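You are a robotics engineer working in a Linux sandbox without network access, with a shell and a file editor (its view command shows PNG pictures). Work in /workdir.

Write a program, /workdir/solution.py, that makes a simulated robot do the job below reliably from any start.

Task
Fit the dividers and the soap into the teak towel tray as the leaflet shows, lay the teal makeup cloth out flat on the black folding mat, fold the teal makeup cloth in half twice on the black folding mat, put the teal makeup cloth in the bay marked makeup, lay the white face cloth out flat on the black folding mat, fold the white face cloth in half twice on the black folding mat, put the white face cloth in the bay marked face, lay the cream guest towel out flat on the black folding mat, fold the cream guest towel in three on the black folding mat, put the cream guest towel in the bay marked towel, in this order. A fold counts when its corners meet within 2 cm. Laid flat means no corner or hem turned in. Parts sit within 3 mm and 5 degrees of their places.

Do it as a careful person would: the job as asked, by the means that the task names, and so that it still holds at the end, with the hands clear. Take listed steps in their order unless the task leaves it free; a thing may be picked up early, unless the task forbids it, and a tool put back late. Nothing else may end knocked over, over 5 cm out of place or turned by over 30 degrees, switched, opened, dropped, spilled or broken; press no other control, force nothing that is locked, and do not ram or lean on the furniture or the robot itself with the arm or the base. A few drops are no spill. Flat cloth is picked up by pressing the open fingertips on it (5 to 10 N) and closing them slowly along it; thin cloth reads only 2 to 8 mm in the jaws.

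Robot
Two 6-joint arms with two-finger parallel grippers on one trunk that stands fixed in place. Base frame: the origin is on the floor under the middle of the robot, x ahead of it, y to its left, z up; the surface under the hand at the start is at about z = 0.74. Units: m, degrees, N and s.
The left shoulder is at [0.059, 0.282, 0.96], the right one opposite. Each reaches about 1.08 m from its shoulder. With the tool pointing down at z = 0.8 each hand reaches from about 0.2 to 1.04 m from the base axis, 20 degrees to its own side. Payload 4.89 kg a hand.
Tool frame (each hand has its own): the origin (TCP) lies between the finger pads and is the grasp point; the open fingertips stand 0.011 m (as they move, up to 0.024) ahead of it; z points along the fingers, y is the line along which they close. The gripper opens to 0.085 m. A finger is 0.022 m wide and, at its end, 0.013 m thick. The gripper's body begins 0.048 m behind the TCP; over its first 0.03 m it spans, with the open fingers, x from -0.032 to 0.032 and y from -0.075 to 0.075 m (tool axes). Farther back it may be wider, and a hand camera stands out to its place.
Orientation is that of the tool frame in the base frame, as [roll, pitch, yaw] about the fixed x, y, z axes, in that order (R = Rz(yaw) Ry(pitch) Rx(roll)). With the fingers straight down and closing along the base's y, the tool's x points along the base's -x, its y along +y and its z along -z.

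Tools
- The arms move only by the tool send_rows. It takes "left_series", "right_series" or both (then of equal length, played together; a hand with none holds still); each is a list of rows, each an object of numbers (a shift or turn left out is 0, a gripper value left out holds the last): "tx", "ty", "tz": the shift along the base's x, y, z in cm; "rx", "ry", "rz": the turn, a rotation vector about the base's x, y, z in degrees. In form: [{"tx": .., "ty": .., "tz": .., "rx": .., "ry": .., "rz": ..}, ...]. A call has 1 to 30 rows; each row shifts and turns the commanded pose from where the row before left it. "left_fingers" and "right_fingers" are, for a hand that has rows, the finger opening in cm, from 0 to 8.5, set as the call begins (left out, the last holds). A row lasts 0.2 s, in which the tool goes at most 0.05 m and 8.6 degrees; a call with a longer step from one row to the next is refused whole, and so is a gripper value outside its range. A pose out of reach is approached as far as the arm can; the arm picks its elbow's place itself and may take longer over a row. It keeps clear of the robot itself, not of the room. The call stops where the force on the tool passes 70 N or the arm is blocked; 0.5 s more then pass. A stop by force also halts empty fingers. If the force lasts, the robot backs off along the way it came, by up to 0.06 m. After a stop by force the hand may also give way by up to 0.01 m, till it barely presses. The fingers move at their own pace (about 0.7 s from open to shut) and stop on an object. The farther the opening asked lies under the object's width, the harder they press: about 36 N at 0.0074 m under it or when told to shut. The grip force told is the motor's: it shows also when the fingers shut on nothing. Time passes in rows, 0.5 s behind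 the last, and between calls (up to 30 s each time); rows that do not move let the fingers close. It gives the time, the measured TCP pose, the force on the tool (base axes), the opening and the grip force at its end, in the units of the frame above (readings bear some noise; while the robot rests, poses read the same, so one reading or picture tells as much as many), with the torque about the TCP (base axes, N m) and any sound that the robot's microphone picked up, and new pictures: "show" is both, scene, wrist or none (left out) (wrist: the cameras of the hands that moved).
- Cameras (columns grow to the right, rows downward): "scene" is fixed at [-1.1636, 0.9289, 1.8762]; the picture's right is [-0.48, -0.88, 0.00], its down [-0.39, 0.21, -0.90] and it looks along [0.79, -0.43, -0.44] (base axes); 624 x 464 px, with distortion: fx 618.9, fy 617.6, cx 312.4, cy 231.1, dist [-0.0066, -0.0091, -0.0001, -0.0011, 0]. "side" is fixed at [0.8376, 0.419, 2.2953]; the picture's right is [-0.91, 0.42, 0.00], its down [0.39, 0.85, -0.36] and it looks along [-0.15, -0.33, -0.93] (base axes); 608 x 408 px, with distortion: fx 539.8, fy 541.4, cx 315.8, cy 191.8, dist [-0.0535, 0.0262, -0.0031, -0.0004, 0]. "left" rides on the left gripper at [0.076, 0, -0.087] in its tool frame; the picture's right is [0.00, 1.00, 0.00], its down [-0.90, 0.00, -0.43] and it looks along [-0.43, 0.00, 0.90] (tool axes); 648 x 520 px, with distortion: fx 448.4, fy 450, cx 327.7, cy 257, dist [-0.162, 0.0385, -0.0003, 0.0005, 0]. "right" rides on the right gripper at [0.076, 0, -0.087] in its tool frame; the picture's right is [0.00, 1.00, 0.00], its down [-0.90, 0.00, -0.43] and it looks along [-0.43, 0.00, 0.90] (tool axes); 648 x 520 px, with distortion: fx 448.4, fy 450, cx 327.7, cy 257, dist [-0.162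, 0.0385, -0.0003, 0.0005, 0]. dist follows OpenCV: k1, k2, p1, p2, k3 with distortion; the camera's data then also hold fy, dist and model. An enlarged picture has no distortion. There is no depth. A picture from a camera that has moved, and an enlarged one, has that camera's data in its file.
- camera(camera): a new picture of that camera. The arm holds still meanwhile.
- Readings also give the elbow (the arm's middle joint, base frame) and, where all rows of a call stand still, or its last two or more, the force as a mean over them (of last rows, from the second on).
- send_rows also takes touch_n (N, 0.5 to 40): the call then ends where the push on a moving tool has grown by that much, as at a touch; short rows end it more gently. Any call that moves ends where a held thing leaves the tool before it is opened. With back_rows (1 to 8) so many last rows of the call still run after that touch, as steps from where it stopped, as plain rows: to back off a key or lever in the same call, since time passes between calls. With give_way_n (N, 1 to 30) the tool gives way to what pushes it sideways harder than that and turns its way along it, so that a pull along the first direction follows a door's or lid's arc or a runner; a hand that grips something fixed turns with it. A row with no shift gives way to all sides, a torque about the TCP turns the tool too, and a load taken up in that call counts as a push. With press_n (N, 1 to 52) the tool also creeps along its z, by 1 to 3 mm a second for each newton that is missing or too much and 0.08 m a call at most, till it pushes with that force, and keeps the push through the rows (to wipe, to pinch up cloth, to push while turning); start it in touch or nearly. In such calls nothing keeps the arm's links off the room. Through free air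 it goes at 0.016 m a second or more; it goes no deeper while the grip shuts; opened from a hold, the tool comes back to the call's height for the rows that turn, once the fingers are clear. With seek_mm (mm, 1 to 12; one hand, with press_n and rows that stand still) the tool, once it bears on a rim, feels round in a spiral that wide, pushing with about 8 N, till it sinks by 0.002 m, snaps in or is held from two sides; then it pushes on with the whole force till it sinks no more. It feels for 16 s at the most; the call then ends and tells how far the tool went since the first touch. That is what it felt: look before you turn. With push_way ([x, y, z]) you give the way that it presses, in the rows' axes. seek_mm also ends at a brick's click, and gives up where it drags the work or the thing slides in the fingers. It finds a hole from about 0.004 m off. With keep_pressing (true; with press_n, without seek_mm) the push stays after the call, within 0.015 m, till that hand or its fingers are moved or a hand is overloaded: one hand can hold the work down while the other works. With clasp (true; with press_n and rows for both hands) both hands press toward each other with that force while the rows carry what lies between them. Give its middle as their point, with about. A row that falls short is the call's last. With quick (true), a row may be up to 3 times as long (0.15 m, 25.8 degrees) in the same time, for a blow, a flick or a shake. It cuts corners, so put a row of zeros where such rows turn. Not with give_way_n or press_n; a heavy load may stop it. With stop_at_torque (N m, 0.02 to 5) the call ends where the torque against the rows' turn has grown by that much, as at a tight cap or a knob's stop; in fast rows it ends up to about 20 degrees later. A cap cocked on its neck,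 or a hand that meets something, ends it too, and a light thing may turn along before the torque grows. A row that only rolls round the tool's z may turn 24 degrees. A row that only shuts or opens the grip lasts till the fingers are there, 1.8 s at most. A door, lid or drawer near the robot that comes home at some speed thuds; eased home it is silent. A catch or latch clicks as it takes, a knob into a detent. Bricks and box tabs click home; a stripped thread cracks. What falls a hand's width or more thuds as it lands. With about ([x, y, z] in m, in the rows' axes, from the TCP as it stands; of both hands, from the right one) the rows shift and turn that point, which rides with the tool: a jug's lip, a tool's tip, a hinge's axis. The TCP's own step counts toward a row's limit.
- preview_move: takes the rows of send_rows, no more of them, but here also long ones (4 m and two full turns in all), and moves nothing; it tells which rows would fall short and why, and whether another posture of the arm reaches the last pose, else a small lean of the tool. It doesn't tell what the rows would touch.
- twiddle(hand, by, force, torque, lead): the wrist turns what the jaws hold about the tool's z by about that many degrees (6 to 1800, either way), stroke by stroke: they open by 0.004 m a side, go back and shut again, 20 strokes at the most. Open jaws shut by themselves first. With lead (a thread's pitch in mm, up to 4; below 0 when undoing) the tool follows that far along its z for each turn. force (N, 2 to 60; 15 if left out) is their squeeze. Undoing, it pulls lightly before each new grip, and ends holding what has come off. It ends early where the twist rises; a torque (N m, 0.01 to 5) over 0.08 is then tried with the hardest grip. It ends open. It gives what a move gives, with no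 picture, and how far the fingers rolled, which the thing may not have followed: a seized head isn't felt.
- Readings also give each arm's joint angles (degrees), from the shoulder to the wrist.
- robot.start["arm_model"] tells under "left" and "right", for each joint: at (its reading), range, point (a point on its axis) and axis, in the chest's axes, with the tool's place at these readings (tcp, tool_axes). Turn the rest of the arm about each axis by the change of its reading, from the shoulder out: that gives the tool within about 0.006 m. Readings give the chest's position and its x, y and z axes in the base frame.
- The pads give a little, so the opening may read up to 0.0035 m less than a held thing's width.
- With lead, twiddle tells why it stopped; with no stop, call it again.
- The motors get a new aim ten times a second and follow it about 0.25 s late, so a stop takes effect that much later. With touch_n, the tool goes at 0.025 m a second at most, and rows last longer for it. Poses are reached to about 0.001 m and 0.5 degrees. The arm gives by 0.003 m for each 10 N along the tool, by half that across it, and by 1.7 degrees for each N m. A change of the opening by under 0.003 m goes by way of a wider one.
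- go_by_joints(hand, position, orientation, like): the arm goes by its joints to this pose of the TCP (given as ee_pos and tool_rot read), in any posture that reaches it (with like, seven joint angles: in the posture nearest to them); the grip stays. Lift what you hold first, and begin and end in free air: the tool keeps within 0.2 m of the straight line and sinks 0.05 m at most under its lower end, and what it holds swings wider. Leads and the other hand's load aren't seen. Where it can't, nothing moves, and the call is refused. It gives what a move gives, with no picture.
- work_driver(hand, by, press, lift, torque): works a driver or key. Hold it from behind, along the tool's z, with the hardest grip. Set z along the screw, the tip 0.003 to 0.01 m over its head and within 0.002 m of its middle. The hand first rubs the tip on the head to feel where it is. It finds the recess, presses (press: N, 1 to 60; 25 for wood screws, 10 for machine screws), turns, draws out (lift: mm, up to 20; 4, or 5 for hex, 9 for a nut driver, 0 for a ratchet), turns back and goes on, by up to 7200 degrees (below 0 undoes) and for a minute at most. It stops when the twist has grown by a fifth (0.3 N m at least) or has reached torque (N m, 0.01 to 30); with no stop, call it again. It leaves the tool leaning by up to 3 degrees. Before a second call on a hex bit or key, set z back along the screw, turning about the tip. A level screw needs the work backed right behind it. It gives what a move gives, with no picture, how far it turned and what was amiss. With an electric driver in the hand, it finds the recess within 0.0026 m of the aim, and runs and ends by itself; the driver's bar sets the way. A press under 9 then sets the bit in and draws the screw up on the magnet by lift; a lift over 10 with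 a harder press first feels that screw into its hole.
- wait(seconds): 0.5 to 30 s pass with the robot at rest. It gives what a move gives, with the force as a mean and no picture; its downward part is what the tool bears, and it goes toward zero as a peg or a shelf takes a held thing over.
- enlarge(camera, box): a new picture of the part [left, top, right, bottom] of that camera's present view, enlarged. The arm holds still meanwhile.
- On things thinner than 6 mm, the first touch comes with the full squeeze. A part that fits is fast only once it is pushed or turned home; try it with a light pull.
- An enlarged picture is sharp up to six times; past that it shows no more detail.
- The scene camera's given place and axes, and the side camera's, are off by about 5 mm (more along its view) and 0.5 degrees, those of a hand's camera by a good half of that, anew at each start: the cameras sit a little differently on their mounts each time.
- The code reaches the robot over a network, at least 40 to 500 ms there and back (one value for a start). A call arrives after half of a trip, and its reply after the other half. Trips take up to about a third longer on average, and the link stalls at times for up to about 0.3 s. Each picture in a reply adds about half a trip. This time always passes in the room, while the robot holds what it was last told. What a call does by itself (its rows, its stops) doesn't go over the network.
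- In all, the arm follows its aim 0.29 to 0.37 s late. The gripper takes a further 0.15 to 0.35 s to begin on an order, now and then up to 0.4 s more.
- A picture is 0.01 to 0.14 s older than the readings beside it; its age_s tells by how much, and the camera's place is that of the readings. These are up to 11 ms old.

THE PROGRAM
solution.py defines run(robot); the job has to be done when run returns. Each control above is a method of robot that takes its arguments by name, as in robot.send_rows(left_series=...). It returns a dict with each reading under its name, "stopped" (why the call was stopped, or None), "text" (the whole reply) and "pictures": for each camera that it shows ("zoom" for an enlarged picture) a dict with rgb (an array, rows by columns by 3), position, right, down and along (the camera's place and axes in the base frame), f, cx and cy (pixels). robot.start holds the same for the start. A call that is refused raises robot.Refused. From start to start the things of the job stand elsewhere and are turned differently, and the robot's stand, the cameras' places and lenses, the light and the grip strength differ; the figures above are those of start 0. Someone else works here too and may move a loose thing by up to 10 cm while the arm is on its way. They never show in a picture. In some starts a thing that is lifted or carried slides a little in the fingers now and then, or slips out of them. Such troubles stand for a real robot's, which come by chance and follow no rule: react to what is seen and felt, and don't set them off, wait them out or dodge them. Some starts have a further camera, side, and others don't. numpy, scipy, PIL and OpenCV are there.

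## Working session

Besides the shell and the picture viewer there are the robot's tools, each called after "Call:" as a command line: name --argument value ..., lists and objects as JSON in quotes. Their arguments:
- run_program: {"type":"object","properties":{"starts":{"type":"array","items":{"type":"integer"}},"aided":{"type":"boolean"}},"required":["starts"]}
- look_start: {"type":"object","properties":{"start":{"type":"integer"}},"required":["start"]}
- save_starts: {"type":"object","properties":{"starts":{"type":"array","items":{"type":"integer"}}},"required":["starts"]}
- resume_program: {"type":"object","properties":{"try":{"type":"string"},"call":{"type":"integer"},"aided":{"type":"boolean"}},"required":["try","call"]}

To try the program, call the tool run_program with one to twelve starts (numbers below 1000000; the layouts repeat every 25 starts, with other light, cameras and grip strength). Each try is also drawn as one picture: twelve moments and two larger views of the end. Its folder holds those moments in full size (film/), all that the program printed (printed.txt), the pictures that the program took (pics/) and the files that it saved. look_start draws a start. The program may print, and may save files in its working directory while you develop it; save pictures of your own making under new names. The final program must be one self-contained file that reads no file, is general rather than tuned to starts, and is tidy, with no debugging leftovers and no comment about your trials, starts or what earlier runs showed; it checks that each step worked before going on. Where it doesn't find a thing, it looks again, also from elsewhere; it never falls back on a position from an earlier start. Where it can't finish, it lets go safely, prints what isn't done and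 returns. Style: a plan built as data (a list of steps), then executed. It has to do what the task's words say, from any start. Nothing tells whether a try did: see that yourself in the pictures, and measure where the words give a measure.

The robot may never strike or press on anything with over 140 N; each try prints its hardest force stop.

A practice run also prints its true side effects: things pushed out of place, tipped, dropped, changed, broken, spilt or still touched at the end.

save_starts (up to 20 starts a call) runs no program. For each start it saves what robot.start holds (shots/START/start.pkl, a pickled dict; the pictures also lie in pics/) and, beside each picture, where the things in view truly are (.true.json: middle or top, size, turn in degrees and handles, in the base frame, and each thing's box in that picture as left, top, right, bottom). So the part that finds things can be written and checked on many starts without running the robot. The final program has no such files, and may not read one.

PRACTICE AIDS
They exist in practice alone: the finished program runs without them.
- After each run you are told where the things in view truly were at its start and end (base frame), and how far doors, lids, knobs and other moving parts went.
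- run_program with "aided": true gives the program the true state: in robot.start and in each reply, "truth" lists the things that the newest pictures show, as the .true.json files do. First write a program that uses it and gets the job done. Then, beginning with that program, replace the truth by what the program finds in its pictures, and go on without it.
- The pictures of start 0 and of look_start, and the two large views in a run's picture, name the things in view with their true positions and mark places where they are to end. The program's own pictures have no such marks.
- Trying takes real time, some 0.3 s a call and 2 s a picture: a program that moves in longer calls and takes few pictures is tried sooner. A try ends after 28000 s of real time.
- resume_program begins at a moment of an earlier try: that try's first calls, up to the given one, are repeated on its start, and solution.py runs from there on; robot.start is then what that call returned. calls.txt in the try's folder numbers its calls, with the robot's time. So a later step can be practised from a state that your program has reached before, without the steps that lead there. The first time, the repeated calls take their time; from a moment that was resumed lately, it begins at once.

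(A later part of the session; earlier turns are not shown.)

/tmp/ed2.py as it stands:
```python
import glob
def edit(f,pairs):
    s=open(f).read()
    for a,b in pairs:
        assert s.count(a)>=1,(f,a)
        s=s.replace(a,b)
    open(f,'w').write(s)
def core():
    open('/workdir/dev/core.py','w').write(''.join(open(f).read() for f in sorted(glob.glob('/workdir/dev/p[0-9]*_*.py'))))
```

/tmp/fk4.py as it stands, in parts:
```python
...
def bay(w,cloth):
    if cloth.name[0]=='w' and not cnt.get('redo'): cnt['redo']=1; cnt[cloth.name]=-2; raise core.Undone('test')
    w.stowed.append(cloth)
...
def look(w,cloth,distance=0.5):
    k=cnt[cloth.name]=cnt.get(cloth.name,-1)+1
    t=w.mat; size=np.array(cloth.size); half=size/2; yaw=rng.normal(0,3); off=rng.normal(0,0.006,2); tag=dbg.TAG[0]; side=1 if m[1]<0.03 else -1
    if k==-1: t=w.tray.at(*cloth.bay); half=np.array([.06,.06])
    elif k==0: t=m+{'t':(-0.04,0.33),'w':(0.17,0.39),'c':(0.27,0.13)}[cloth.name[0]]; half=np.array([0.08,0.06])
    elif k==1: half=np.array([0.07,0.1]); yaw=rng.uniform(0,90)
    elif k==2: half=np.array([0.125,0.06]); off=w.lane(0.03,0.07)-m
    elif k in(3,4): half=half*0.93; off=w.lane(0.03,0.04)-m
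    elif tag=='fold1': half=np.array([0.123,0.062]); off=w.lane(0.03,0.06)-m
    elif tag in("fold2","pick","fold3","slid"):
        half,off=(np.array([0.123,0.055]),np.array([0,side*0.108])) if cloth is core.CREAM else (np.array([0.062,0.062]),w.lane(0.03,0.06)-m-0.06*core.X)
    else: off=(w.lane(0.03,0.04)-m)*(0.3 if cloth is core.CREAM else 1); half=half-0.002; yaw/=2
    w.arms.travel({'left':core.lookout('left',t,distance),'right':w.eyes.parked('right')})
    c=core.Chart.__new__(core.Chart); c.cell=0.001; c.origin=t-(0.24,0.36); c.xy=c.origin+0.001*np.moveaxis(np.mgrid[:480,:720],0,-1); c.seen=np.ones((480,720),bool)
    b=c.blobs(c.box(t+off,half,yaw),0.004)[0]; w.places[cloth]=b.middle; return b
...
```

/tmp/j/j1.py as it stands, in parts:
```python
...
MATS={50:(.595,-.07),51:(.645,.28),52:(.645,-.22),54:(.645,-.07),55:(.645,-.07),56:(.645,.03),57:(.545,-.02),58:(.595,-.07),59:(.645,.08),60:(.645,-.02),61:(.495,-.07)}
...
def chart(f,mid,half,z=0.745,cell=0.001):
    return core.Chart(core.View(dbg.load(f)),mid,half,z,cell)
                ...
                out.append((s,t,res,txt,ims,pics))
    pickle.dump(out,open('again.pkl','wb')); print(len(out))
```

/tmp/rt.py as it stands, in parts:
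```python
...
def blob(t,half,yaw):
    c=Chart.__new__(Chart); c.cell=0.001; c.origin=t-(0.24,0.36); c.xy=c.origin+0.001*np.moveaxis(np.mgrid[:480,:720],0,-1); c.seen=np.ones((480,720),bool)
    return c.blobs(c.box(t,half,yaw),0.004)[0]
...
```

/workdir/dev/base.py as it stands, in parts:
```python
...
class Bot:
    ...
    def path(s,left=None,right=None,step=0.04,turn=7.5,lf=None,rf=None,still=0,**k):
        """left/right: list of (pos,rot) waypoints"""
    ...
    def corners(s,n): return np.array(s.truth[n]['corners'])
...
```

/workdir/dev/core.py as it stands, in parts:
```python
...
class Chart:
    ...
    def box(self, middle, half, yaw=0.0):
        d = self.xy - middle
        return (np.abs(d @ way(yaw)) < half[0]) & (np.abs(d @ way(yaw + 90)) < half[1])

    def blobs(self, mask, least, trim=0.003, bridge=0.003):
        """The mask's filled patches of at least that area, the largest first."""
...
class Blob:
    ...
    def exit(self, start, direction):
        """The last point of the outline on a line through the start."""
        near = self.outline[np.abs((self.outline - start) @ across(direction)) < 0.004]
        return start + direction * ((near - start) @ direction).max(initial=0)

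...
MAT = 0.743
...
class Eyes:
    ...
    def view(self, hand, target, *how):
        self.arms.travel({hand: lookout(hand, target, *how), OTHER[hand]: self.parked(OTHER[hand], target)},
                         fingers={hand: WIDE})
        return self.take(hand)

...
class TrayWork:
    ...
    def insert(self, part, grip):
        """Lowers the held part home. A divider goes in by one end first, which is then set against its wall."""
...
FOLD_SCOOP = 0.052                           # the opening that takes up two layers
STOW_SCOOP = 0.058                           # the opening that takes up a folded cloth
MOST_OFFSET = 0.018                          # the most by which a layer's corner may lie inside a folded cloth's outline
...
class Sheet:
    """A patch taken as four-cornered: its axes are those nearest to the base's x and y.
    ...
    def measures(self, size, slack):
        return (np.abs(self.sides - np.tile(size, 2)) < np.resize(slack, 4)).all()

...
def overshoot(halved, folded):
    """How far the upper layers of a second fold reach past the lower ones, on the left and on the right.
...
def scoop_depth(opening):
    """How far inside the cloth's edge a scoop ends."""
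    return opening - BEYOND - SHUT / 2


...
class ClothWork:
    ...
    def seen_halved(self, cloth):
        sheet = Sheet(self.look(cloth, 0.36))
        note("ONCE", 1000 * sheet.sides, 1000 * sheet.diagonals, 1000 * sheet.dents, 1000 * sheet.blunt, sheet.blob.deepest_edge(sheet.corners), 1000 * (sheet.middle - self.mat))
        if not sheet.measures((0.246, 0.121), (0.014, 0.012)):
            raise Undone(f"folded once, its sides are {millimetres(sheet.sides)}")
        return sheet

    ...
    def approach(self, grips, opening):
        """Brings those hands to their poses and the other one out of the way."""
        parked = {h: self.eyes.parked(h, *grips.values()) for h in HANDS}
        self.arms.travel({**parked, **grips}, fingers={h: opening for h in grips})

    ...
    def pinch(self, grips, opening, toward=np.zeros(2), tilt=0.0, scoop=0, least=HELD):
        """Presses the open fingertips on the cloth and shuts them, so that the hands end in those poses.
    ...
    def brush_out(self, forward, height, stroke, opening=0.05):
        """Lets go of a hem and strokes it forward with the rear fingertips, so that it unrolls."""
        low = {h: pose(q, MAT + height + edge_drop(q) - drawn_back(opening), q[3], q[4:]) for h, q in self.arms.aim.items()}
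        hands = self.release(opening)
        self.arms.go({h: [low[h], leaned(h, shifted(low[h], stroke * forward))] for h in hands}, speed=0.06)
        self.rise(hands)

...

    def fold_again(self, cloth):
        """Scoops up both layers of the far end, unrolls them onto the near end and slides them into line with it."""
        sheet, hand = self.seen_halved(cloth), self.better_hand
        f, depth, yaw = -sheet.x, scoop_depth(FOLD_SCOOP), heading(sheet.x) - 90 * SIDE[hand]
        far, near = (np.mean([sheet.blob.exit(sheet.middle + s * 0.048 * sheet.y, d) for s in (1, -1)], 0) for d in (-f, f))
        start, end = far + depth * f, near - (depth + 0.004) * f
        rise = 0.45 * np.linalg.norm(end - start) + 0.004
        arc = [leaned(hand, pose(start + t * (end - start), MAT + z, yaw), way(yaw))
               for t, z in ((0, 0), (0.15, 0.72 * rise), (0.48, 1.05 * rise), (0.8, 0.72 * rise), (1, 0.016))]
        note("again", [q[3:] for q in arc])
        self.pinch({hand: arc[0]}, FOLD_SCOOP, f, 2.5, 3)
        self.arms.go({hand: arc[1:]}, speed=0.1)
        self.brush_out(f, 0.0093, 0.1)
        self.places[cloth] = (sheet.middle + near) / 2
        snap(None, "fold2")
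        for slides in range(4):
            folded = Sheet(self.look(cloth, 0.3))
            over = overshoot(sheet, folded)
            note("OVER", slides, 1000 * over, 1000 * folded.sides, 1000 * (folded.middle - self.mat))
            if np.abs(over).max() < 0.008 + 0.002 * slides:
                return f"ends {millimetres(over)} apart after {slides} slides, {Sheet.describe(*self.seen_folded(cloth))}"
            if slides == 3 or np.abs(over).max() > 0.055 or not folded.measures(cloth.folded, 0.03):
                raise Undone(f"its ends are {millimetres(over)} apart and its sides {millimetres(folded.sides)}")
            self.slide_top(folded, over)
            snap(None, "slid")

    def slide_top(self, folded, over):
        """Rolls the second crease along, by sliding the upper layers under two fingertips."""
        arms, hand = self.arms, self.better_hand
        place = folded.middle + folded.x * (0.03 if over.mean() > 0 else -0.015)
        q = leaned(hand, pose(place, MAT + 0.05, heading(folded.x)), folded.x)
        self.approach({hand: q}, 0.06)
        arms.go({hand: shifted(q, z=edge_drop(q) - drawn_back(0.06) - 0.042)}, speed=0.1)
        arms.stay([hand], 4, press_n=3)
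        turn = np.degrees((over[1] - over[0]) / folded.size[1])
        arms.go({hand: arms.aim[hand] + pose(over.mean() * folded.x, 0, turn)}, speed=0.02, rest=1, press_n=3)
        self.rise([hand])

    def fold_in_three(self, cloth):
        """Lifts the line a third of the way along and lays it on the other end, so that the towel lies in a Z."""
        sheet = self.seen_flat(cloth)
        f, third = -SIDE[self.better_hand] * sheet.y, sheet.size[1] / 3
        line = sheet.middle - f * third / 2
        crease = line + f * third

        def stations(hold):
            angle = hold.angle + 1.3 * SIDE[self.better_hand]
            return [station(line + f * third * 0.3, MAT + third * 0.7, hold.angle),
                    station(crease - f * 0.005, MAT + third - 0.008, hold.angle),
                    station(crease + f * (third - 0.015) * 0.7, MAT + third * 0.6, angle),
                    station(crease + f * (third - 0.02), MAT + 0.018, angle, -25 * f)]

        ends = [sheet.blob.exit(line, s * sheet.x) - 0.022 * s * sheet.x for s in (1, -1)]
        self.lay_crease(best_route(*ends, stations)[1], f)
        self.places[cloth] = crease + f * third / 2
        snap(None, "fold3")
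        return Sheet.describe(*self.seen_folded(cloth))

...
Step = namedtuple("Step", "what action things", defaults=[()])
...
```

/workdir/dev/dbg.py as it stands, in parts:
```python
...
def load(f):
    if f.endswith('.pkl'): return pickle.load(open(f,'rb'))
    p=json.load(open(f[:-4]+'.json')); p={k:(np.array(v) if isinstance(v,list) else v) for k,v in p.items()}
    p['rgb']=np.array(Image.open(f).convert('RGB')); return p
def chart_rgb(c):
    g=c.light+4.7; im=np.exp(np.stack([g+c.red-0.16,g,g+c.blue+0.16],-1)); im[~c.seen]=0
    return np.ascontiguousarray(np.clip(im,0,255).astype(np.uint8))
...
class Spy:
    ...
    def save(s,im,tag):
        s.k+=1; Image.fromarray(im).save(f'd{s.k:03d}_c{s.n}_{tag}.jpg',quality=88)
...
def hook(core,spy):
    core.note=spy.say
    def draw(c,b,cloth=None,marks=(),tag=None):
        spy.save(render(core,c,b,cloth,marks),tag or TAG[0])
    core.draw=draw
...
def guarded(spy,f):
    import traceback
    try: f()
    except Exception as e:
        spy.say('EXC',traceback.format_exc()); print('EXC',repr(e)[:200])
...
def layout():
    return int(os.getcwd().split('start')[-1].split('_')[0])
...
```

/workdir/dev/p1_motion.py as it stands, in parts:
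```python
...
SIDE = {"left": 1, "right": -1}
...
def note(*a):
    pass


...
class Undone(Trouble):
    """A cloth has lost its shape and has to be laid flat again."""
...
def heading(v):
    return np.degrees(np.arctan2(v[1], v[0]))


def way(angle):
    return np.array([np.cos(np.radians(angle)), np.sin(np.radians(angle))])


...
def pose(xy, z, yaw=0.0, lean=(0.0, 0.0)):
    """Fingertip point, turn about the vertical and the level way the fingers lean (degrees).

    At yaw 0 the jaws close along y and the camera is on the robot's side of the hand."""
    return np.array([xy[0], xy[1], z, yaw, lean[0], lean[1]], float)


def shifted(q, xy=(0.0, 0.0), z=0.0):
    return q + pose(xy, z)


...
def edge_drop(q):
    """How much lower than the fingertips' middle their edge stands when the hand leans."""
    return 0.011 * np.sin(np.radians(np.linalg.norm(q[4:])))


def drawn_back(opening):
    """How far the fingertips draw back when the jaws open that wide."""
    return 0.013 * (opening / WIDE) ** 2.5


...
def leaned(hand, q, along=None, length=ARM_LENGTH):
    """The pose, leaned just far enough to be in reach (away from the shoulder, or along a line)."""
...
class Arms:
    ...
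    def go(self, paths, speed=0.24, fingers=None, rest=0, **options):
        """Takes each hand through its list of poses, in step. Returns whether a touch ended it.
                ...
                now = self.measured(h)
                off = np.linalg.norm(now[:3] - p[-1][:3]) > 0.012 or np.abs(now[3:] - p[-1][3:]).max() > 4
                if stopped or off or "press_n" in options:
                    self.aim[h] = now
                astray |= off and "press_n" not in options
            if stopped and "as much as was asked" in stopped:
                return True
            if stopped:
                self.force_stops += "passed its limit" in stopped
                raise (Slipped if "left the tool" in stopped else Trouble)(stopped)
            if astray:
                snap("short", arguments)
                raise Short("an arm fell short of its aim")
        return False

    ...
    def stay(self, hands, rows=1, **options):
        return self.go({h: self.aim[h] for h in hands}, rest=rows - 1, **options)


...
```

View /workdir/v/a.png

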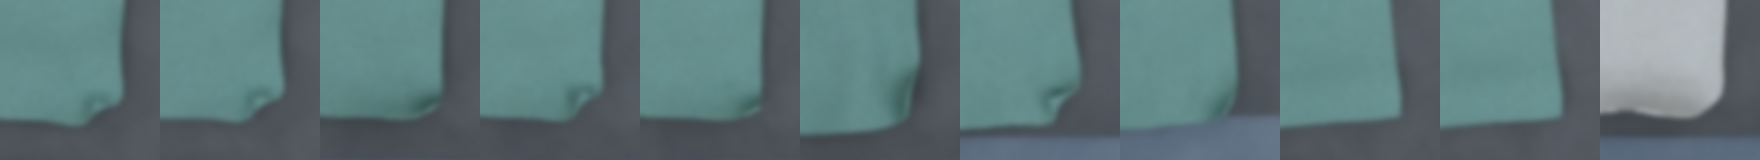

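```bash
cd /tmp/j; cat > j10.py <<'EOF'
from j1 import *
out=pickle.load(open('again.pkl','rb')); ims=[]
for k in [4,20,34,40,15,29,41,43,0,1,2,7,11,12,16,17,18,19,21,31,37,48]:
    s,t,res,txt,_,pics=out[k]; m=MATS[s]; mid=np.array(m)+(0,np.clip(0.4*(0.03-m[1]),-.03,.06))
    keep=[p for p,q in zip(pics,pics[1:]+[(0,9999,0)]) if q[1]-p[1]>3 or q[1]==9999]
    c=chart(keep[0][0],mid,(0.2,0.15)); cl=core.TEAL if 'teal' in txt else core.WHITE
    b=c.blobs(cl.colour(c)&c.box(mid,(.165,.13)),0.005)[0]; S=core.Sheet(b)
    far=np.mean([b.exit(S.middle+q*0.048*S.y,S.x) for q in(1,-1)],0); cen=max((b.exit(S.middle+q*S.y,S.x)-far)@S.x for q in(-.008,0,.008))
    c2=chart(keep[0][0],far-(0.035,0),(0.06,0.085),cell=0.0007); im=dbg.chart_rgb(c2); im=np.clip((im-60.)*1.6+40,0,255).astype(np.uint8)[::-1,::-1].copy()
    cv2.putText(im,f'{k} c{1000*cen:.0f} n{len(pics)-len(keep)}',(2,14),0,0.55,(255,0,0),2); ims.append(im)
while len(ims)%8: ims.append(ims[0]*0)
Image.fromarray(np.vstack([np.hstack(ims[i:i+8]) for i in range(0,len(ims),8)])).save('/workdir/v/a.png')
EOF
python j10.py
```

```text
(no output)
```

View /workdir/v/a.png

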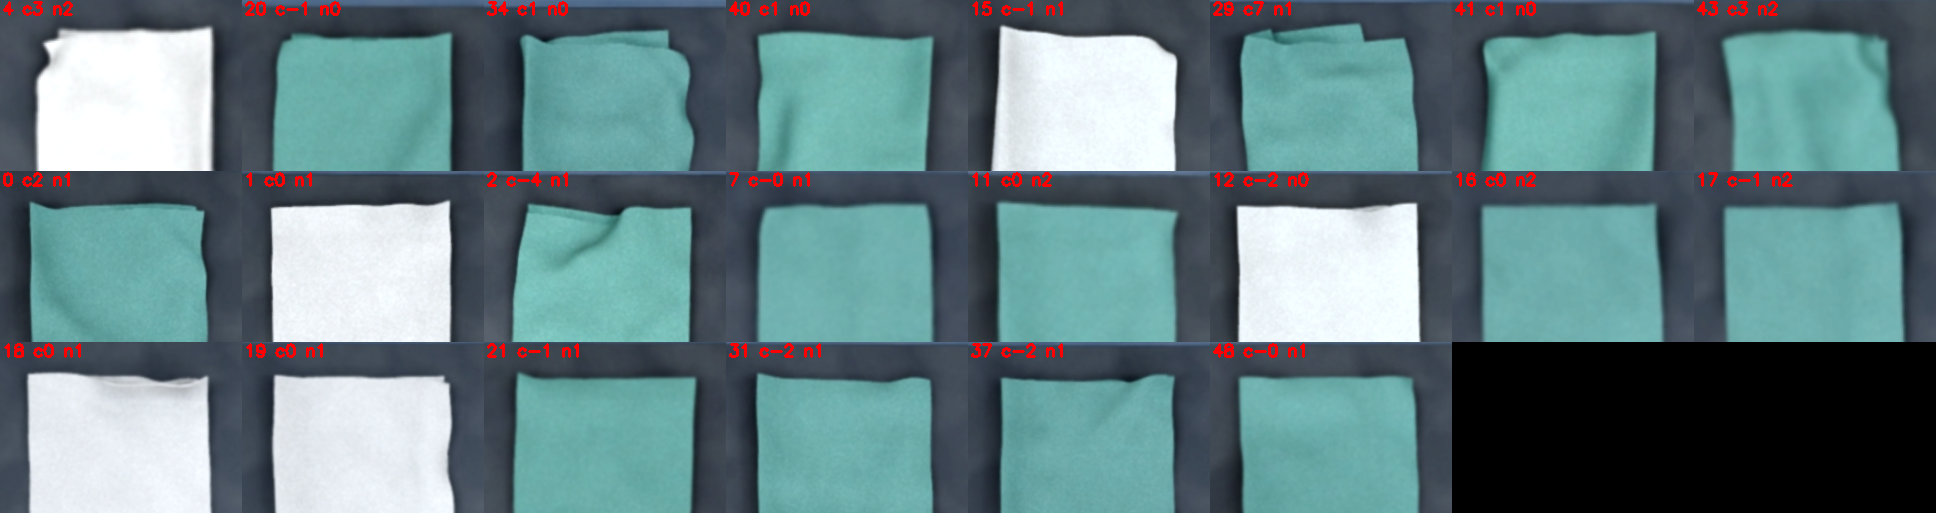

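```bash
cd /workdir; cp dev/p5_cloth.py dev/old_p5j.txt; cat > /tmp/e3.py <<'EOF'
import sys; sys.path.insert(0,'/tmp')
from ed2 import *
f='/workdir/dev/p5_cloth.py'; s=open(f).read()
a=s.index("    def fold_again(self, cloth):"); b=s.index("    def fold_in_three(self, cloth):")
s=s[:a]+'''    def fold_again(self, cloth):
        """Scoops up both layers of the far end, lays them on the near end and smooths their hem out."""
        sheet, hand = self.seen_halved(cloth), self.better_hand
        f, depth, yaw = -sheet.x, scoop_depth(FOLD_SCOOP), heading(sheet.x) - 90 * SIDE[hand]
        far, near = (np.mean([sheet.blob.exit(sheet.middle + s * 0.048 * sheet.y, d) for s in (1, -1)], 0) for d in (-f, f))
        far -= f * max(0, (far - sheet.blob.exit(sheet.middle, -f)) @ f)
        start, end = far + depth * f, near - (depth + FOLD_AIM) * f
        rise = 0.45 * np.linalg.norm(end - start) + 0.002
        arc = [leaned(hand, pose(start + t * (end - start), MAT + z, yaw), way(yaw))
               for t, z in ((0, 0), (0.15, 0.72 * rise), (0.48, 1.05 * rise), (0.8, 0.72 * rise), (1, 0.016))]
        note("again", [q[3:] for q in arc])
        self.pinch({hand: arc[0]}, FOLD_SCOOP, f, 2.5, 3)
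        self.arms.go({hand: arc[1:]}, speed=0.1)
        self.brush_out(f, FOLD_HEIGHT, FOLD_STROKE)
        self.places[cloth] = (sheet.middle + near) / 2

        def see(tag):
            snap(None, tag)
            folded = Sheet(self.look(cloth, 0.3))
            spare = (sheet.corners[[0, 3]] + sheet.corners[[1, 2]] - 2 * folded.corners[[0, 3]]) @ sheet.x
            note("OVER", tag, 1000 * overshoot(sheet, folded), 1000 * spare, 1000 * folded.sides, 1000 * folded.dents)
            return folded

        folded = see("fold2")
        if folded.measures(cloth.folded, 0.03):
            for side in (SIDE[hand], -SIDE[hand]):
                self.smooth_hem(folded, 0.034 * side)
                folded = see("swept")
            over = overshoot(sheet, folded).mean()
            if 0.011 < abs(over) < 0.04:
                self.slide_top(folded, over)
                folded = see("slid")
        snap("inspect", cloth, folded.middle)

    def smooth_hem(self, folded, aside):
        """Pins the layers with one fingertip while the jaws open, so that the other sweeps out over the near hem."""
        arms, hand, f = self.arms, self.better_hand, -folded.x
        widths, yaw = np.linspace(0.016, 0.082, 6), heading(folded.x) - 90 * SIDE[hand]
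        start = folded.blob.exit(folded.middle + aside * folded.y, f) - (0.078 - widths[0] / 2) * f
        q = leaned(hand, pose(start, MAT + 0.05, yaw, SWEEP_TILT * f), way(yaw))
        self.approach({hand: q}, widths[0])
        arms.go({hand: shifted(q, z=edge_drop(q) - 0.04)}, speed=0.1)
        arms.stay([hand], 4, press_n=SWEEP_PRESS)
        for before, width in zip(widths, widths[1:]):
            step = shifted(arms.aim[hand], f * (width - before) / 2, 0.7 * (drawn_back(before) - drawn_back(width)))
            with contextlib.suppress(Slipped):
                arms.go({hand: step}, speed=0.05, press_n=SWEEP_PRESS, fingers={hand: width})
        self.rise([hand])

    def slide_top(self, folded, over):
        """Rolls the second crease along, by sliding the upper layers under two fingertips."""
        arms, hand = self.arms, self.better_hand
        q = leaned(hand, pose(folded.middle + folded.x * (0.02 if over > 0 else -0.015), MAT + 0.05, heading(folded.x)), folded.x)
        self.approach({hand: q}, 0.06)
        arms.go({hand: shifted(q, z=edge_drop(q) - drawn_back(0.06) - 0.042)}, speed=0.1)
        arms.stay([hand], 4, press_n=3)
        with contextlib.suppress(Slipped):
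            arms.go({hand: shifted(arms.aim[hand], over * folded.x)}, speed=0.02, rest=1, press_n=3)
        self.rise([hand])

'''+s[b:]
s=s.replace("STOW_SCOOP = 0.058 ","FOLD_AIM, FOLD_HEIGHT, FOLD_STROKE, SWEEP_TILT, SWEEP_PRESS = 0.01, 0.0115, 0.07, 1.5, 4\nSTOW_SCOOP = 0.058 ")
open(f,'w').write(s)
edit('/workdir/dev/p1_motion.py',[('''self.force_stops += "passed its limit" in stopped''','''self.force_stops += "passed its limit" in stopped and "press_n" not in options''')])
core()
EOF
python /tmp/e3.py
cat > dev/driver027.txt <<'EOF'
import sys,os; sys.path.insert(0,'/workdir/dev')
import core,dbg,numpy as np,traceback
VAR=[dict(FOLD_HEIGHT=0.0115,FOLD_STROKE=0.07,SWEEP_TILT=1.0,SWEEP_PRESS=4),
     dict(FOLD_HEIGHT=0.013,FOLD_STROKE=0.09,SWEEP_TILT=3,SWEEP_PRESS=4),
     dict(FOLD_HEIGHT=0.0115,FOLD_STROKE=0.07,SWEEP_TILT=3,SWEEP_PRESS=4),
     dict(FOLD_HEIGHT=0.0155,FOLD_STROKE=0.09,SWEEP_TILT=1.5,SWEEP_PRESS=4)]
def run(robot):
    spy=dbg.Spy(robot); dbg.hook(core,spy); n=dbg.layout(); k=[n]
    core.TIME_LIMIT=560; core.TRIES=99; S={}
    def say(*a): print(*[str(x)[:60] for x in a]) if 'Stop' in a[0] else 0; spy.say('P',*a)
    core.print=say
    def snap(tag,*args):
        if tag is None: dbg.TAG[0]=args[0]; return
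        if tag=='begin': S['a'],S['e'],S['t'],S['c']=args; return
        if tag=='failed':
            if not isinstance(args[0],core.Trouble): spy.say('EXC',traceback.format_exc())
            return
        if os.environ.get('FAKE'): return
        e=S['e']
        if tag=='inspect':
            h=S['c'].better_hand
            try: spy.save(e.view(h,args[1]-(0.04,0),0.22,-60*core.SIDE[h],core.MAT,42).rgb,'inspect')
            except core.Trouble as x: spy.say('noinspect',x)
    core.snap=snap
    W=core.ClothWork; half,lay,again,bay=W.fold_in_half,W.lay_flat,W.fold_again,W.check_bay
    def fold(w,cloth): dbg.TAG[0]='flat'; return half(w,cloth)
    def second(w,cloth):
        v=VAR[k[0]%len(VAR)]; core.__dict__.update(v); spy.say('VAR',v); n0=spy.n
        try: return again(w,cloth)
        finally: k[0]+=spy.n-n0>6
    def flat(w,cloth): dbg.TAG[0]='heap'; spy.say('CLOTH',cloth.name); return lay(w,cloth)
    def inbay(w,cloth):
        try: return bay(w,cloth)
        except core.Undone as x: spy.say('BAYFAIL',x); w.stowed.append(cloth)
    def halved(w,cloth):
        s=core.Sheet(w.look(cloth,0.36)); spy.say('ONCE',1000*s.sides,1000*s.dents)
        if not s.measures((0.246,0.121),(0.025,0.02)): raise core.Undone('once')
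        return s
    W.fold_in_half,W.lay_flat,W.fold_again,W.check_bay,W.seen_halved=fold,flat,second,inbay,halved
    W.seen_folded=lambda w,cloth,leeway=0: (core.Sheet(w.look(cloth,0.3)),0)
    init=core.Sheet.__init__
    def lenient(s,b): init(s,b); s.turned=s.turned&(s.blunt>0.012)
    core.Sheet.__init__=lenient
    W.seen_flat=lambda w,cloth: core.Sheet(S['blob'])
    look=W.look
    def lk(w,*a): S['blob']=look(w,*a); return S['blob']
    W.look=lk
    plan=core.make_plan
    def mk(e,t,c):
        p=plan(e,t,c)
        return p[:1]+[core.Step('tray',t.find_tray)]+p[4:12]
    core.make_plan=mk
    dbg.guarded(spy,lambda: core.run(spy))
EOF
cp dev/driver027.txt solution.py; sed -i 's/"pick","fold3","slid")/"pick","fold3","slid","swept")/' /tmp/fk4.py
for s in 1 11; do (cd /tmp/x_start$s && python /tmp/fk4.py > out.txt 2>&1) & done; wait; for s in 1 11; do cd /tmp/x_start$s; tail -n 2 out.txt; grep -c EXC log.txt; grep '# P' log.txt | cut -c1-120; done; grep -A14 -m1 'OVER fold2' /tmp/x_start11/log.txt | cut -c1-170
```

```text
1 [0.645 0.28 ] noroute 0 t 471.8 cpu 10
0
# P 0 s, done: find the mat and calibrate the hand cameras
# P 0 s, done: tray
# P 129 s, done: lay the teal makeup cloth out flat (5 moves, sides 245, 245, 245, 245 mm, corners rounded by 1, 1, 1, 1
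# P 152 s, done: fold the teal makeup cloth in half (sides 245, 123, 245, 123 mm)
# P 209 s, done: fold the teal makeup cloth in half again
# P 236 s, done: put the teal makeup cloth in its bay
# P 365 s, done: lay the white face cloth out flat (5 moves, sides 245, 245, 245, 245 mm, corners rounded by 1, 1, 1, 1 
# P 388 s, done: fold the white face cloth in half (sides 245, 123, 245, 123 mm)
# P 445 s, done: fold the white face cloth in half again
# P 472 s, done: put the white face cloth in its bay
11 [ 0.495 -0.07 ] noroute 0 t 479.6 cpu 6
0
# P 0 s, done: find the mat and calibrate the hand cameras
# P 0 s, done: tray
# P 129 s, done: lay the teal makeup cloth out flat (5 moves, sides 245, 245, 245, 245 mm, corners rounded by 1, 1, 1, 1
# P 157 s, done: fold the teal makeup cloth in half (sides 245, 123, 245, 123 mm)
# P 214 s, done: fold the teal makeup cloth in half again
# P 241 s, done: put the teal makeup cloth in its bay
# P 368 s, done: lay the white face cloth out flat (5 moves, sides 245, 245, 245, 245 mm, corners rounded by 1, 1, 1, 1 
# P 396 s, done: fold the white face cloth in half (sides 245, 123, 245, 123 mm)
# P 452 s, done: fold the white face cloth in half again
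# P 480 s, done: put the white face cloth in its bay
# OVER fold2 [-13.994   0.404] [-9.994  4.404] [123.012 123.028 123.011 122.997] [0.812 0.825 0.825 0.83 ]
91 t=186.4 (0) 11 {'right_fingers': np.float64(1.6)} L [0.4,0.3557,1.044] [180,0,120] F[0.2,-0.4,0.4] w0.02 g0.0 R [0.4424,-0.0643,0.817] [178,0,-92] F[1.3,0.3,0.6] w0.01
92 t=187.6 (0) 2  R [0.4424,-0.0643,0.7773] [178,0,-92] F[1.3,0.3,0.6] w0.016 g0.1 
93 t=189.2 (0) 4 {'press_n': 4} R [0.4424,-0.0643,0.7773] [178,0,-92] F[1.3,0.3,0.6] w0.016 g0.1 
94 t=190.2 (0) 1 {'right_fingers': np.float64(2.92), 'press_n': 4} R [0.4358,-0.064,0.7768] [178,0,-92] F[1.3,0.3,0.6] w0.0292 g0.1 
95 t=191.2 (0) 1 {'right_fingers': np.float64(4.24), 'press_n': 4} R [0.4292,-0.0637,0.7758] [178,0,-92] F[1.3,0.3,0.6] w0.0424 g0.1 
96 t=192.2 (0) 1 {'right_fingers': np.float64(5.56), 'press_n': 4} R [0.4226,-0.0634,0.7742] [178,0,-92] F[1.3,0.3,0.6] w0.0556 g0.1 
97 t=193.2 (0) 1 {'right_fingers': np.float64(6.88), 'press_n': 4} R [0.416,-0.0631,0.772] [178,0,-92] F[1.3,0.3,0.6] w0.0688 g0.1 
98 t=194.2 (0) 1 {'right_fingers': np.float64(8.2), 'press_n': 4} R [0.4094,-0.0628,0.769] [178,0,-92] F[1.3,0.3,0.6] w0.08199999999999999 g0.1 
99 t=195.4 (0) 2  R [0.4094,-0.0628,0.839] [178,0,-92] F[1.3,0.3,0.6] w0.08199999999999999 g0.1 
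100 t=198.2 (0) 10  L [0.5469,-0.07,0.9367] [180,-15,180] F[0.2,-0.4,0.4] w0.02 g0.0 R [0.4,-0.49,1.044] [-180,0,-120] F[1.3,0.3,0.6] w0.08199999999999999 g0.1 
# OVER swept [-18.199   4.549] [-14.199   9.404] [122.99  122.983 122.977 122.988] [0.7   0.677 0.684 0.704]
101 t=201.4 (0) 12 {'right_fingers': np.float64(1.6)} L [0.4,0.4232,1.044] [180,0,120] F[0.2,-0.4,0.4] w0.02 g0.0 R [0.4465,0.0032,0.817] [178,0,-95] F[1.3,0.3,0.6] w0.01
102 t=202.6 (0) 2  R [0.4465,0.0032,0.7773] [178,0,-95] F[1.3,0.3,0.6] w0.016 g0.1 
103 t=204.2 (0) 4 {'press_n': 4} R [0.4465,0.0032,0.7773] [178,0,-95] F[1.3,0.3,0.6] w0.016 g0.1 
```

```bash
cd /workdir; sed -i 's/TIME_LIMIT=560/TIME_LIMIT=580/' solution.py
```

```text
(no output)
```

Call:
run_program --starts '[50,51,52,53,54,55,56,57,58,59,60,61]' --aided true

```text
start 50: the program ran to its end; ended at 614 s after 288 calls; force stops 0; side effects: none; picture: runs/027_start50/film.png
truly, at the start (base frame, m): long divider middle [0.901, -0.446, 0.767], turned -89.0 degrees; short divider middle [0.868, -0.424, 0.767], turned -89.0 degrees; green bath soap middle [0.828, -0.15, 0.755], turned 159.0 degrees; teal makeup cloth middle [0.508, 0.282, 0.755]; black folding mat top [0.595, -0.07, 0.743], turned -90.0 degrees; bay marked makeup top [0.729, -0.374, 0.746], turned -90.0 degrees; white face cloth middle [0.751, 0.317, 0.758]; bay marked face top [0.547, -0.374, 0.746], turned -90.0 degrees; cream guest towel middle [0.825, 0.059, 0.76]; bay marked towel top [0.669, -0.532, 0.746], turned -90.0 degrees; teak towel tray middle [0.638, -0.45, 0.766], turned -90.0 degrees
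truly, at the end (base frame, m): long divider middle [0.901, -0.446, 0.767], turned -89.0 degrees; short divider middle [0.868, -0.424, 0.767], turned -89.0 degrees; green bath soap middle [0.828, -0.15, 0.755], turned 159.0 degrees; teal makeup cloth middle [0.723, -0.383, 0.756]; black folding mat top [0.595, -0.07, 0.743], turned -90.0 degrees; bay marked makeup top [0.729, -0.374, 0.746], turned -90.0 degrees; white face cloth middle [0.525, -0.031, 0.749]; bay marked face top [0.547, -0.374, 0.746], turned -90.0 degrees; cream guest towel middle [0.825, 0.058, 0.759]; bay marked towel top [0.669, -0.532, 0.746], turned -90.0 degrees
Stopping: the job has taken too long

start 51: the program ran to its end; ended at 522 s after 259 calls; force stops 0; side effects: none; picture: runs/027_start51/film.png
truly, at the start (base frame, m): long divider middle [0.947, -0.036, 0.767], turned -84.0 degrees; short divider middle [0.912, -0.017, 0.767], turned -84.0 degrees; green bath soap middle [0.877, 0.241, 0.755], turned 9.0 degrees; teal makeup cloth middle [0.594, 0.628, 0.759]; black folding mat top [0.645, 0.28, 0.743], turned -90.0 degrees; bay marked makeup top [0.779, -0.024, 0.746], turned -90.0 degrees; white face cloth middle [0.841, 0.695, 0.757]; bay marked face top [0.597, -0.024, 0.746], turned -90.0 degrees; cream guest towel middle [0.88, 0.415, 0.762]; bay marked towel top [0.719, -0.182, 0.746], turned -90.0 degrees
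truly, at the end (base frame, m): long divider middle [0.947, -0.036, 0.767], turned -84.0 degrees; short divider middle [0.912, -0.017, 0.767], turned -84.0 degrees; green bath soap middle [0.877, 0.241, 0.755], turned 9.0 degrees; teal makeup cloth middle [0.779, -0.021, 0.755]; black folding mat top [0.645, 0.28, 0.743], turned -90.0 degrees; bay marked makeup top [0.779, -0.024, 0.746], turned -90.0 degrees; white face cloth middle [0.598, -0.025, 0.754]; bay marked face top [0.597, -0.024, 0.746], turned -90.0 degrees; cream guest towel middle [0.88, 0.415, 0.762]; bay marked towel top [0.719, -0.182, 0.746], turned -90.0 degrees; teak towel tray middle [0.688, -0.1, 0.766], turned -90.0 degrees; slotted beech block middle [0.924, 0.042, 0.75], turned -84.0 degrees; slotted beech block middle [0.935, -0.072, 0.75], turned -84.0 degrees

start 52: the program ran to its end; ended at 605 s after 269 calls; force stops 0; side effects: none; picture: runs/027_start52/film.png
truly, at the start (base frame, m): long divider middle [0.968, -0.569, 0.767], turned -79.0 degrees; short divider middle [0.932, -0.554, 0.767], turned -79.0 degrees; green bath soap middle [0.867, -0.261, 0.755], turned -63.0 degrees; teal makeup cloth middle [0.553, 0.125, 0.761]; black folding mat top [0.645, -0.22, 0.743], turned -90.0 degrees; bay marked makeup top [0.779, -0.524, 0.746], turned -90.0 degrees; white face cloth middle [0.806, 0.23, 0.758]; bay marked face top [0.597, -0.524, 0.746], turned -90.0 degrees; cream guest towel middle [0.932, -0.119, 0.759]; bay marked towel top [0.719, -0.682, 0.746], turned -90.0 degrees; teak towel tray middle [0.688, -0.6, 0.766], turned -90.0 degrees
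truly, at the end (base frame, m): long divider middle [0.968, -0.569, 0.767], turned -79.0 degrees; short divider middle [0.932, -0.554, 0.767], turned -79.0 degrees; green bath soap middle [0.867, -0.261, 0.755], turned -63.0 degrees; teal makeup cloth middle [0.779, -0.523, 0.754]; black folding mat top [0.645, -0.22, 0.743], turned -90.0 degrees; bay marked makeup top [0.779, -0.524, 0.746], turned -90.0 degrees; white face cloth middle [0.656, -0.193, 0.745]; bay marked face top [0.597, -0.524, 0.746], turned -90.0 degrees; cream guest towel middle [0.932, -0.119, 0.759]; bay marked towel top [0.719, -0.682, 0.746], turned -90.0 degrees; teak towel tray middle [0.688, -0.6, 0.766], turned -90.0 degrees
Stopping: the job has taken too long

start 53: the program ran to its end; ended at 594 s after 253 calls; force stops 0; side effects: none; picture: runs/027_start53/film.png
truly, at the start (base frame, m): long divider middle [0.898, -0.253, 0.767], turned -85.0 degrees; short divider middle [0.864, -0.234, 0.767], turned -85.0 degrees; green bath soap middle [0.834, -0.032, 0.755], turned 99.0 degrees; teal makeup cloth middle [0.535, 0.361, 0.762]; black folding mat top [0.595, 0.03, 0.743], turned -90.0 degrees; bay marked makeup top [0.729, -0.274, 0.746], turned -90.0 degrees; white face cloth middle [0.764, 0.385, 0.759]; bay marked face top [0.547, -0.274, 0.746], turned -90.0 degrees; cream guest towel middle [0.896, 0.097, 0.763]; bay marked towel top [0.669, -0.432, 0.746], turned -90.0 degrees; teak towel tray middle [0.638, -0.35, 0.766], turned -90.0 degrees; slotted beech block middle [0.877, -0.175, 0.75], turned -85.0 degrees; slotted beech block middle [0.886, -0.29, 0.75], turned -85.0 degrees
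truly, at the end (base frame, m): long divider middle [0.898, -0.253, 0.767], turned -85.0 degrees; short divider middle [0.864, -0.234, 0.767], turned -85.0 degrees; green bath soap middle [0.834, -0.032, 0.755], turned 99.0 degrees; teal makeup cloth middle [0.73, -0.269, 0.757]; black folding mat top [0.595, 0.03, 0.743], turned -90.0 degrees; bay marked makeup top [0.729, -0.274, 0.746], turned -90.0 degrees; white face cloth middle [0.594, 0.032, 0.746]; bay marked face top [0.547, -0.274, 0.746], turned -90.0 degrees; cream guest towel middle [0.896, 0.097, 0.763]; bay marked towel top [0.669, -0.432, 0.746], turned -90.0 degrees; teak towel tray middle [0.638, -0.35, 0.766], turned -90.0 degrees; slotted beech block middle [0.877, -0.175, 0.75], turned -85.0 degrees
Stopping: the job has taken too long

start 54: the program ran to its end; ended at 632 s after 285 calls; force stops 0; side effects: none; picture: runs/027_start54/film.png
truly, at the start (base frame, m): long divider middle [0.959, -0.332, 0.767], turned -95.0 degrees; short divider middle [0.928, -0.307, 0.767], turned -95.0 degrees; green bath soap middle [0.916, -0.094, 0.755], turned -21.0 degrees; teal makeup cloth middle [0.65, 0.279, 0.76]; black folding mat top [0.645, -0.07, 0.743], turned -90.0 degrees; bay marked makeup top [0.779, -0.374, 0.746], turned -90.0 degrees; white face cloth middle [0.827, 0.335, 0.757]; bay marked face top [0.597, -0.374, 0.746], turned -90.0 degrees; cream guest towel middle [0.924, 0.012, 0.763]; bay marked towel top [0.719, -0.532, 0.746], turned -90.0 degrees; teak towel tray middle [0.688, -0.45, 0.766], turned -90.0 degrees; slotted beech block middle [0.941, -0.366, 0.75], turned -95.0 degrees; slotted beech block middle [0.951, -0.251, 0.75],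 turned -95.0 degrees
truly, at the end (base frame, m): long divider middle [0.959, -0.332, 0.767], turned -95.0 degrees; short divider middle [0.928, -0.307, 0.767], turned -95.0 degrees; green bath soap middle [0.916, -0.094, 0.755], turned -21.0 degrees; teal makeup cloth middle [0.776, -0.37, 0.757]; black folding mat top [0.645, -0.07, 0.743], turned -90.0 degrees; white face cloth middle [0.577, -0.035, 0.748]; cream guest towel middle [0.924, 0.012, 0.763]; bay marked towel top [0.719, -0.532, 0.746], turned -90.0 degrees
Stopping: the job has taken too long

start 55: the program ran to its end; ended at 484 s after 241 calls; force stops 0; side effects: none; picture: runs/027_start55/film.png
truly, at the start (base frame, m): long divider middle [0.942, -0.426, 0.767], turned -87.0 degrees; short divider middle [0.908, -0.405, 0.767], turned -87.0 degrees; green bath soap middle [0.941, -0.179, 0.755], turned -55.0 degrees; teal makeup cloth middle [0.57, 0.258, 0.759]; black folding mat top [0.645, -0.07, 0.743], turned -90.0 degrees; bay marked makeup top [0.779, -0.374, 0.746], turned -90.0 degrees; white face cloth middle [0.771, 0.346, 0.758]; bay marked face top [0.597, -0.374, 0.746], turned -90.0 degrees; cream guest towel middle [0.962, 0.061, 0.762]; bay marked towel top [0.719, -0.532, 0.746], turned -90.0 degrees; teak towel tray middle [0.688, -0.45, 0.766], turned -90.0 degrees
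truly, at the end (base frame, m): long divider middle [0.942, -0.426, 0.767], turned -87.0 degrees; short divider middle [0.908, -0.405, 0.767], turned -87.0 degrees; green bath soap middle [0.941, -0.179, 0.755], turned -55.0 degrees; teal makeup cloth middle [0.782, -0.375, 0.754]; black folding mat top [0.645, -0.07, 0.743], turned -90.0 degrees; bay marked makeup top [0.779, -0.374, 0.746], turned -90.0 degrees; white face cloth middle [0.598, -0.379, 0.754]; bay marked face top [0.597, -0.374, 0.746], turned -90.0 degrees; cream guest towel middle [0.962, 0.061, 0.762]; bay marked towel top [0.719, -0.532, 0.746], turned -90.0 degrees; teak towel tray middle [0.688, -0.45, 0.766], turned -90.0 degrees; slotted beech block middle [0.922, -0.347, 0.75], turned -87.0 degrees; slotted beech block middle [0.929, -0.462, 0.75], turned -87.0 degrees

start 56: the program ran to its end; ended at 605 s after 265 calls; force stops 0; side effects: none; picture: runs/027_start56/film.png
truly, at the start (base frame, m): long divider middle [0.944, -0.377, 0.767], turned -94.0 degrees; short divider middle [0.913, -0.352, 0.767], turned -94.0 degrees; green bath soap middle [0.877, -0.075, 0.755], turned -100.0 degrees; teal makeup cloth middle [0.617, 0.408, 0.761]; black folding mat top [0.645, 0.03, 0.743], turned -90.0 degrees; bay marked makeup top [0.779, -0.274, 0.746], turned -90.0 degrees; white face cloth middle [0.805, 0.369, 0.759]; bay marked face top [0.597, -0.274, 0.746], turned -90.0 degrees; cream guest towel middle [0.955, 0.13, 0.76]; bay marked towel top [0.719, -0.432, 0.746], turned -90.0 degrees; teak towel tray middle [0.688, -0.35, 0.766], turned -90.0 degrees
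truly, at the end (base frame, m): long divider middle [0.944, -0.377, 0.767], turned -94.0 degrees; short divider middle [0.913, -0.352, 0.767], turned -94.0 degrees; green bath soap middle [0.877, -0.075, 0.755], turned -100.0 degrees; teal makeup cloth middle [0.777, -0.27, 0.756]; black folding mat top [0.645, 0.03, 0.743], turned -90.0 degrees; bay marked makeup top [0.779, -0.274, 0.746], turned -90.0 degrees; white face cloth middle [0.619, 0.045, 0.748]; bay marked face top [0.597, -0.274, 0.746], turned -90.0 degrees; cream guest towel middle [0.955, 0.13, 0.76]; bay marked towel top [0.719, -0.432, 0.746], turned -90.0 degrees; teak towel tray middle [0.688, -0.35, 0.766], turned -90.0 degrees
Stopping: the job has taken too long

start 57: the program ran to its end; ended at 558 s after 262 calls; force stops 0; side effects: none; picture: runs/027_start57/film.png
truly, at the start (base frame, m): long divider middle [0.872, -0.356, 0.767], turned -84.0 degrees; short divider middle [0.837, -0.337, 0.767], turned -84.0 degrees; green bath soap middle [0.826, -0.032, 0.755], turned 64.0 degrees; teal makeup cloth middle [0.482, 0.301, 0.762]; black folding mat top [0.545, -0.02, 0.743], turned -90.0 degrees; bay marked makeup top [0.679, -0.324, 0.746], turned -90.0 degrees; white face cloth middle [0.743, 0.357, 0.757]; bay marked face top [0.497, -0.324, 0.746], turned -90.0 degrees; cream guest towel middle [0.834, 0.099, 0.758]; bay marked towel top [0.619, -0.482, 0.746], turned -90.0 degrees; teak towel tray middle [0.588, -0.4, 0.766], turned -90.0 degrees; slotted beech block middle [0.849, -0.278, 0.75], turned -84.0 degrees; slotted beech block middle [0.861, -0.392, 0.75], turned -84.0 degrees
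truly, at the end (base frame, m): long divider middle [0.872, -0.356, 0.767], turned -84.0 degrees; short divider middle [0.837, -0.337, 0.767], turned -84.0 degrees; green bath soap middle [0.826, -0.032, 0.755], turned 64.0 degrees; teal makeup cloth middle [0.687, -0.325, 0.753]; black folding mat top [0.545, -0.02, 0.743], turned -90.0 degrees; bay marked makeup top [0.679, -0.324, 0.746], turned -90.0 degrees; white face cloth middle [0.5, -0.328, 0.757]; bay marked face top [0.497, -0.324, 0.746], turned -90.0 degrees; cream guest towel middle [0.834, 0.099, 0.758]; bay marked towel top [0.619, -0.482, 0.746], turned -90.0 degrees; teak towel tray middle [0.588, -0.4, 0.766], turned -90.0 degrees; slotted beech block middle [0.849, -0.278, 0.75], turned -84.0 degrees; slotted beech block middle [0.861, -0.392, 0.75], turned -84.0 degrees

start 58: the program ran to its end; ended at 585 s after 254 calls; force stops 0; side effects: none; picture: runs/027_start58/film.png
truly, at the start (base frame, m): long divider middle [0.9, -0.46, 0.767], turned -95.0 degrees; short divider middle [0.869, -0.435, 0.767], turned -95.0 degrees; green bath soap middle [0.809, -0.155, 0.755], turned -113.0 degrees; teal makeup cloth middle [0.607, 0.222, 0.759]; black folding mat top [0.595, -0.07, 0.743], turned -90.0 degrees; bay marked makeup top [0.729, -0.374, 0.746], turned -90.0 degrees; white face cloth middle [0.788, 0.325, 0.758]; bay marked face top [0.547, -0.374, 0.746], turned -90.0 degrees; cream guest towel middle [0.853, 0.076, 0.761]; bay marked towel top [0.669, -0.532, 0.746], turned -90.0 degrees; teak towel tray middle [0.638, -0.45, 0.766], turned -90.0 degrees
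truly, at the end (base frame, m): long divider middle [0.9, -0.46, 0.767], turned -95.0 degrees; short divider middle [0.869, -0.435, 0.767], turned -95.0 degrees; green bath soap middle [0.809, -0.155, 0.755], turned -113.0 degrees; teal makeup cloth middle [0.723, -0.374, 0.759]; black folding mat top [0.595, -0.07, 0.743], turned -90.0 degrees; bay marked makeup top [0.729, -0.374, 0.746], turned -90.0 degrees; white face cloth middle [0.584, 0.005, 0.749]; cream guest towel middle [0.853, 0.076, 0.761]; bay marked towel top [0.669, -0.532, 0.746], turned -90.0 degrees; teak towel tray middle [0.638, -0.45, 0.766], turned -90.0 degrees
Stopping: the job has taken too long

start 59: the program ran to its end; ended at 598 s after 271 calls; force stops 0; side effects: none; picture: runs/027_start59/film.png
truly, at the start (base frame, m): long divider middle [0.945, -0.203, 0.767], turned -88.0 degrees; short divider middle [0.911, -0.181, 0.767], turned -88.0 degrees; green bath soap middle [0.923, 0.038, 0.755], turned 105.0 degrees; teal makeup cloth middle [0.593, 0.381, 0.763]; black folding mat top [0.645, 0.08, 0.743], turned -90.0 degrees; bay marked makeup top [0.779, -0.224, 0.746], turned -90.0 degrees; white face cloth middle [0.789, 0.493, 0.757]; bay marked face top [0.597, -0.224, 0.746], turned -90.0 degrees; cream guest towel middle [0.902, 0.222, 0.757]; bay marked towel top [0.719, -0.382, 0.746], turned -90.0 degrees
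truly, at the end (base frame, m): long divider middle [0.945, -0.203, 0.767], turned -88.0 degrees; short divider middle [0.911, -0.181, 0.767], turned -88.0 degrees; green bath soap middle [0.923, 0.038, 0.755], turned 105.0 degrees; teal makeup cloth middle [0.788, -0.226, 0.752]; black folding mat top [0.645, 0.08, 0.743], turned -90.0 degrees; bay marked makeup top [0.779, -0.224, 0.746], turned -90.0 degrees; white face cloth middle [0.573, 0.062, 0.748]; bay marked face top [0.597, -0.224, 0.746], turned -90.0 degrees; cream guest towel middle [0.902, 0.222, 0.757]; bay marked towel top [0.719, -0.382, 0.746], turned -90.0 degrees; teak towel tray middle [0.688, -0.3, 0.766], turned -90.0 degrees
Stopping: the job has taken too long

start 60: the program ran to its end; ended at 642 s after 259 calls; force stops 0; side effects: none; picture: runs/027_start60/film.png
truly, at the start (base frame, m): long divider middle [0.966, -0.299, 0.767], turned -92.0 degrees; short divider middle [0.933, -0.275, 0.767], turned -92.0 degrees; green bath soap middle [0.89, -0.102, 0.755], turned -3.0 degrees; teal makeup cloth middle [0.594, 0.327, 0.765]; black folding mat top [0.645, -0.02, 0.743], turned -90.0 degrees; bay marked makeup top [0.779, -0.324, 0.746], turned -90.0 degrees; white face cloth middle [0.815, 0.369, 0.755]; bay marked face top [0.597, -0.324, 0.746], turned -90.0 degrees; cream guest towel middle [0.945, 0.051, 0.763]; bay marked towel top [0.719, -0.482, 0.746], turned -90.0 degrees; teak towel tray middle [0.688, -0.4, 0.766], turned -90.0 degrees
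truly, at the end (base frame, m): long divider middle [0.966, -0.299, 0.767], turned -92.0 degrees; short divider middle [0.933, -0.275, 0.767], turned -92.0 degrees; green bath soap middle [0.89, -0.102, 0.755], turned -3.0 degrees; teal makeup cloth middle [0.573, 0.0, 0.749]; black folding mat top [0.645, -0.02, 0.743], turned -90.0 degrees; bay marked makeup top [0.779, -0.324, 0.746], turned -90.0 degrees; white face cloth middle [0.815, 0.369, 0.755]; bay marked face top [0.597, -0.324, 0.746], turned -90.0 degrees; cream guest towel middle [0.945, 0.051, 0.763]; bay marked towel top [0.719, -0.482, 0.746], turned -90.0 degrees; teak towel tray middle [0.688, -0.4, 0.766], turned -90.0 degrees
Stopping: the job has taken too long

start 61: the program ran to its end; ended at 591 s after 280 calls; force stops 0; side effects: none; picture: runs/027_start61/film.png
truly, at the start (base frame, m): long divider middle [0.793, -0.446, 0.767], turned -96.0 degrees; short divider middle [0.762, -0.42, 0.767], turned -96.0 degrees; green bath soap middle [0.728, -0.086, 0.755], turned 26.0 degrees; teal makeup cloth middle [0.46, 0.266, 0.76]; black folding mat top [0.495, -0.07, 0.743], turned -90.0 degrees; bay marked makeup top [0.629, -0.374, 0.746], turned -90.0 degrees; white face cloth middle [0.692, 0.322, 0.757]; bay marked face top [0.447, -0.374, 0.746], turned -90.0 degrees; cream guest towel middle [0.764, 0.028, 0.759]; bay marked towel top [0.569, -0.532, 0.746], turned -90.0 degrees; teak towel tray middle [0.538, -0.45, 0.766], turned -90.0 degrees; slotted beech block middle [0.786, -0.365, 0.75], turned -96.0 degrees; slotted beech block middle [0.774, -0.479, 0.75], turned -96.0 degrees
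truly, at the end (base frame, m): long divider middle [0.793, -0.446, 0.767], turned -96.0 degrees; short divider middle [0.762, -0.42, 0.767], turned -96.0 degrees; green bath soap middle [0.728, -0.086, 0.755], turned 26.0 degrees; teal makeup cloth middle [0.631, -0.383, 0.753]; black folding mat top [0.495, -0.07, 0.743], turned -90.0 degrees; bay marked makeup top [0.629, -0.374, 0.746], turned -90.0 degrees; white face cloth middle [0.452, -0.375, 0.754]; bay marked face top [0.447, -0.374, 0.746], turned -90.0 degrees; cream guest towel middle [0.764, 0.028, 0.759]; bay marked towel top [0.569, -0.532, 0.746], turned -90.0 degrees; teak towel tray middle [0.538, -0.45, 0.766], turned -90.0 degrees; slotted beech block middle [0.786, -0.365, 0.75], turned -96.0 degrees; slotted beech block middle [0.774, -0.479, 0.75], turned -96.0 degrees
```

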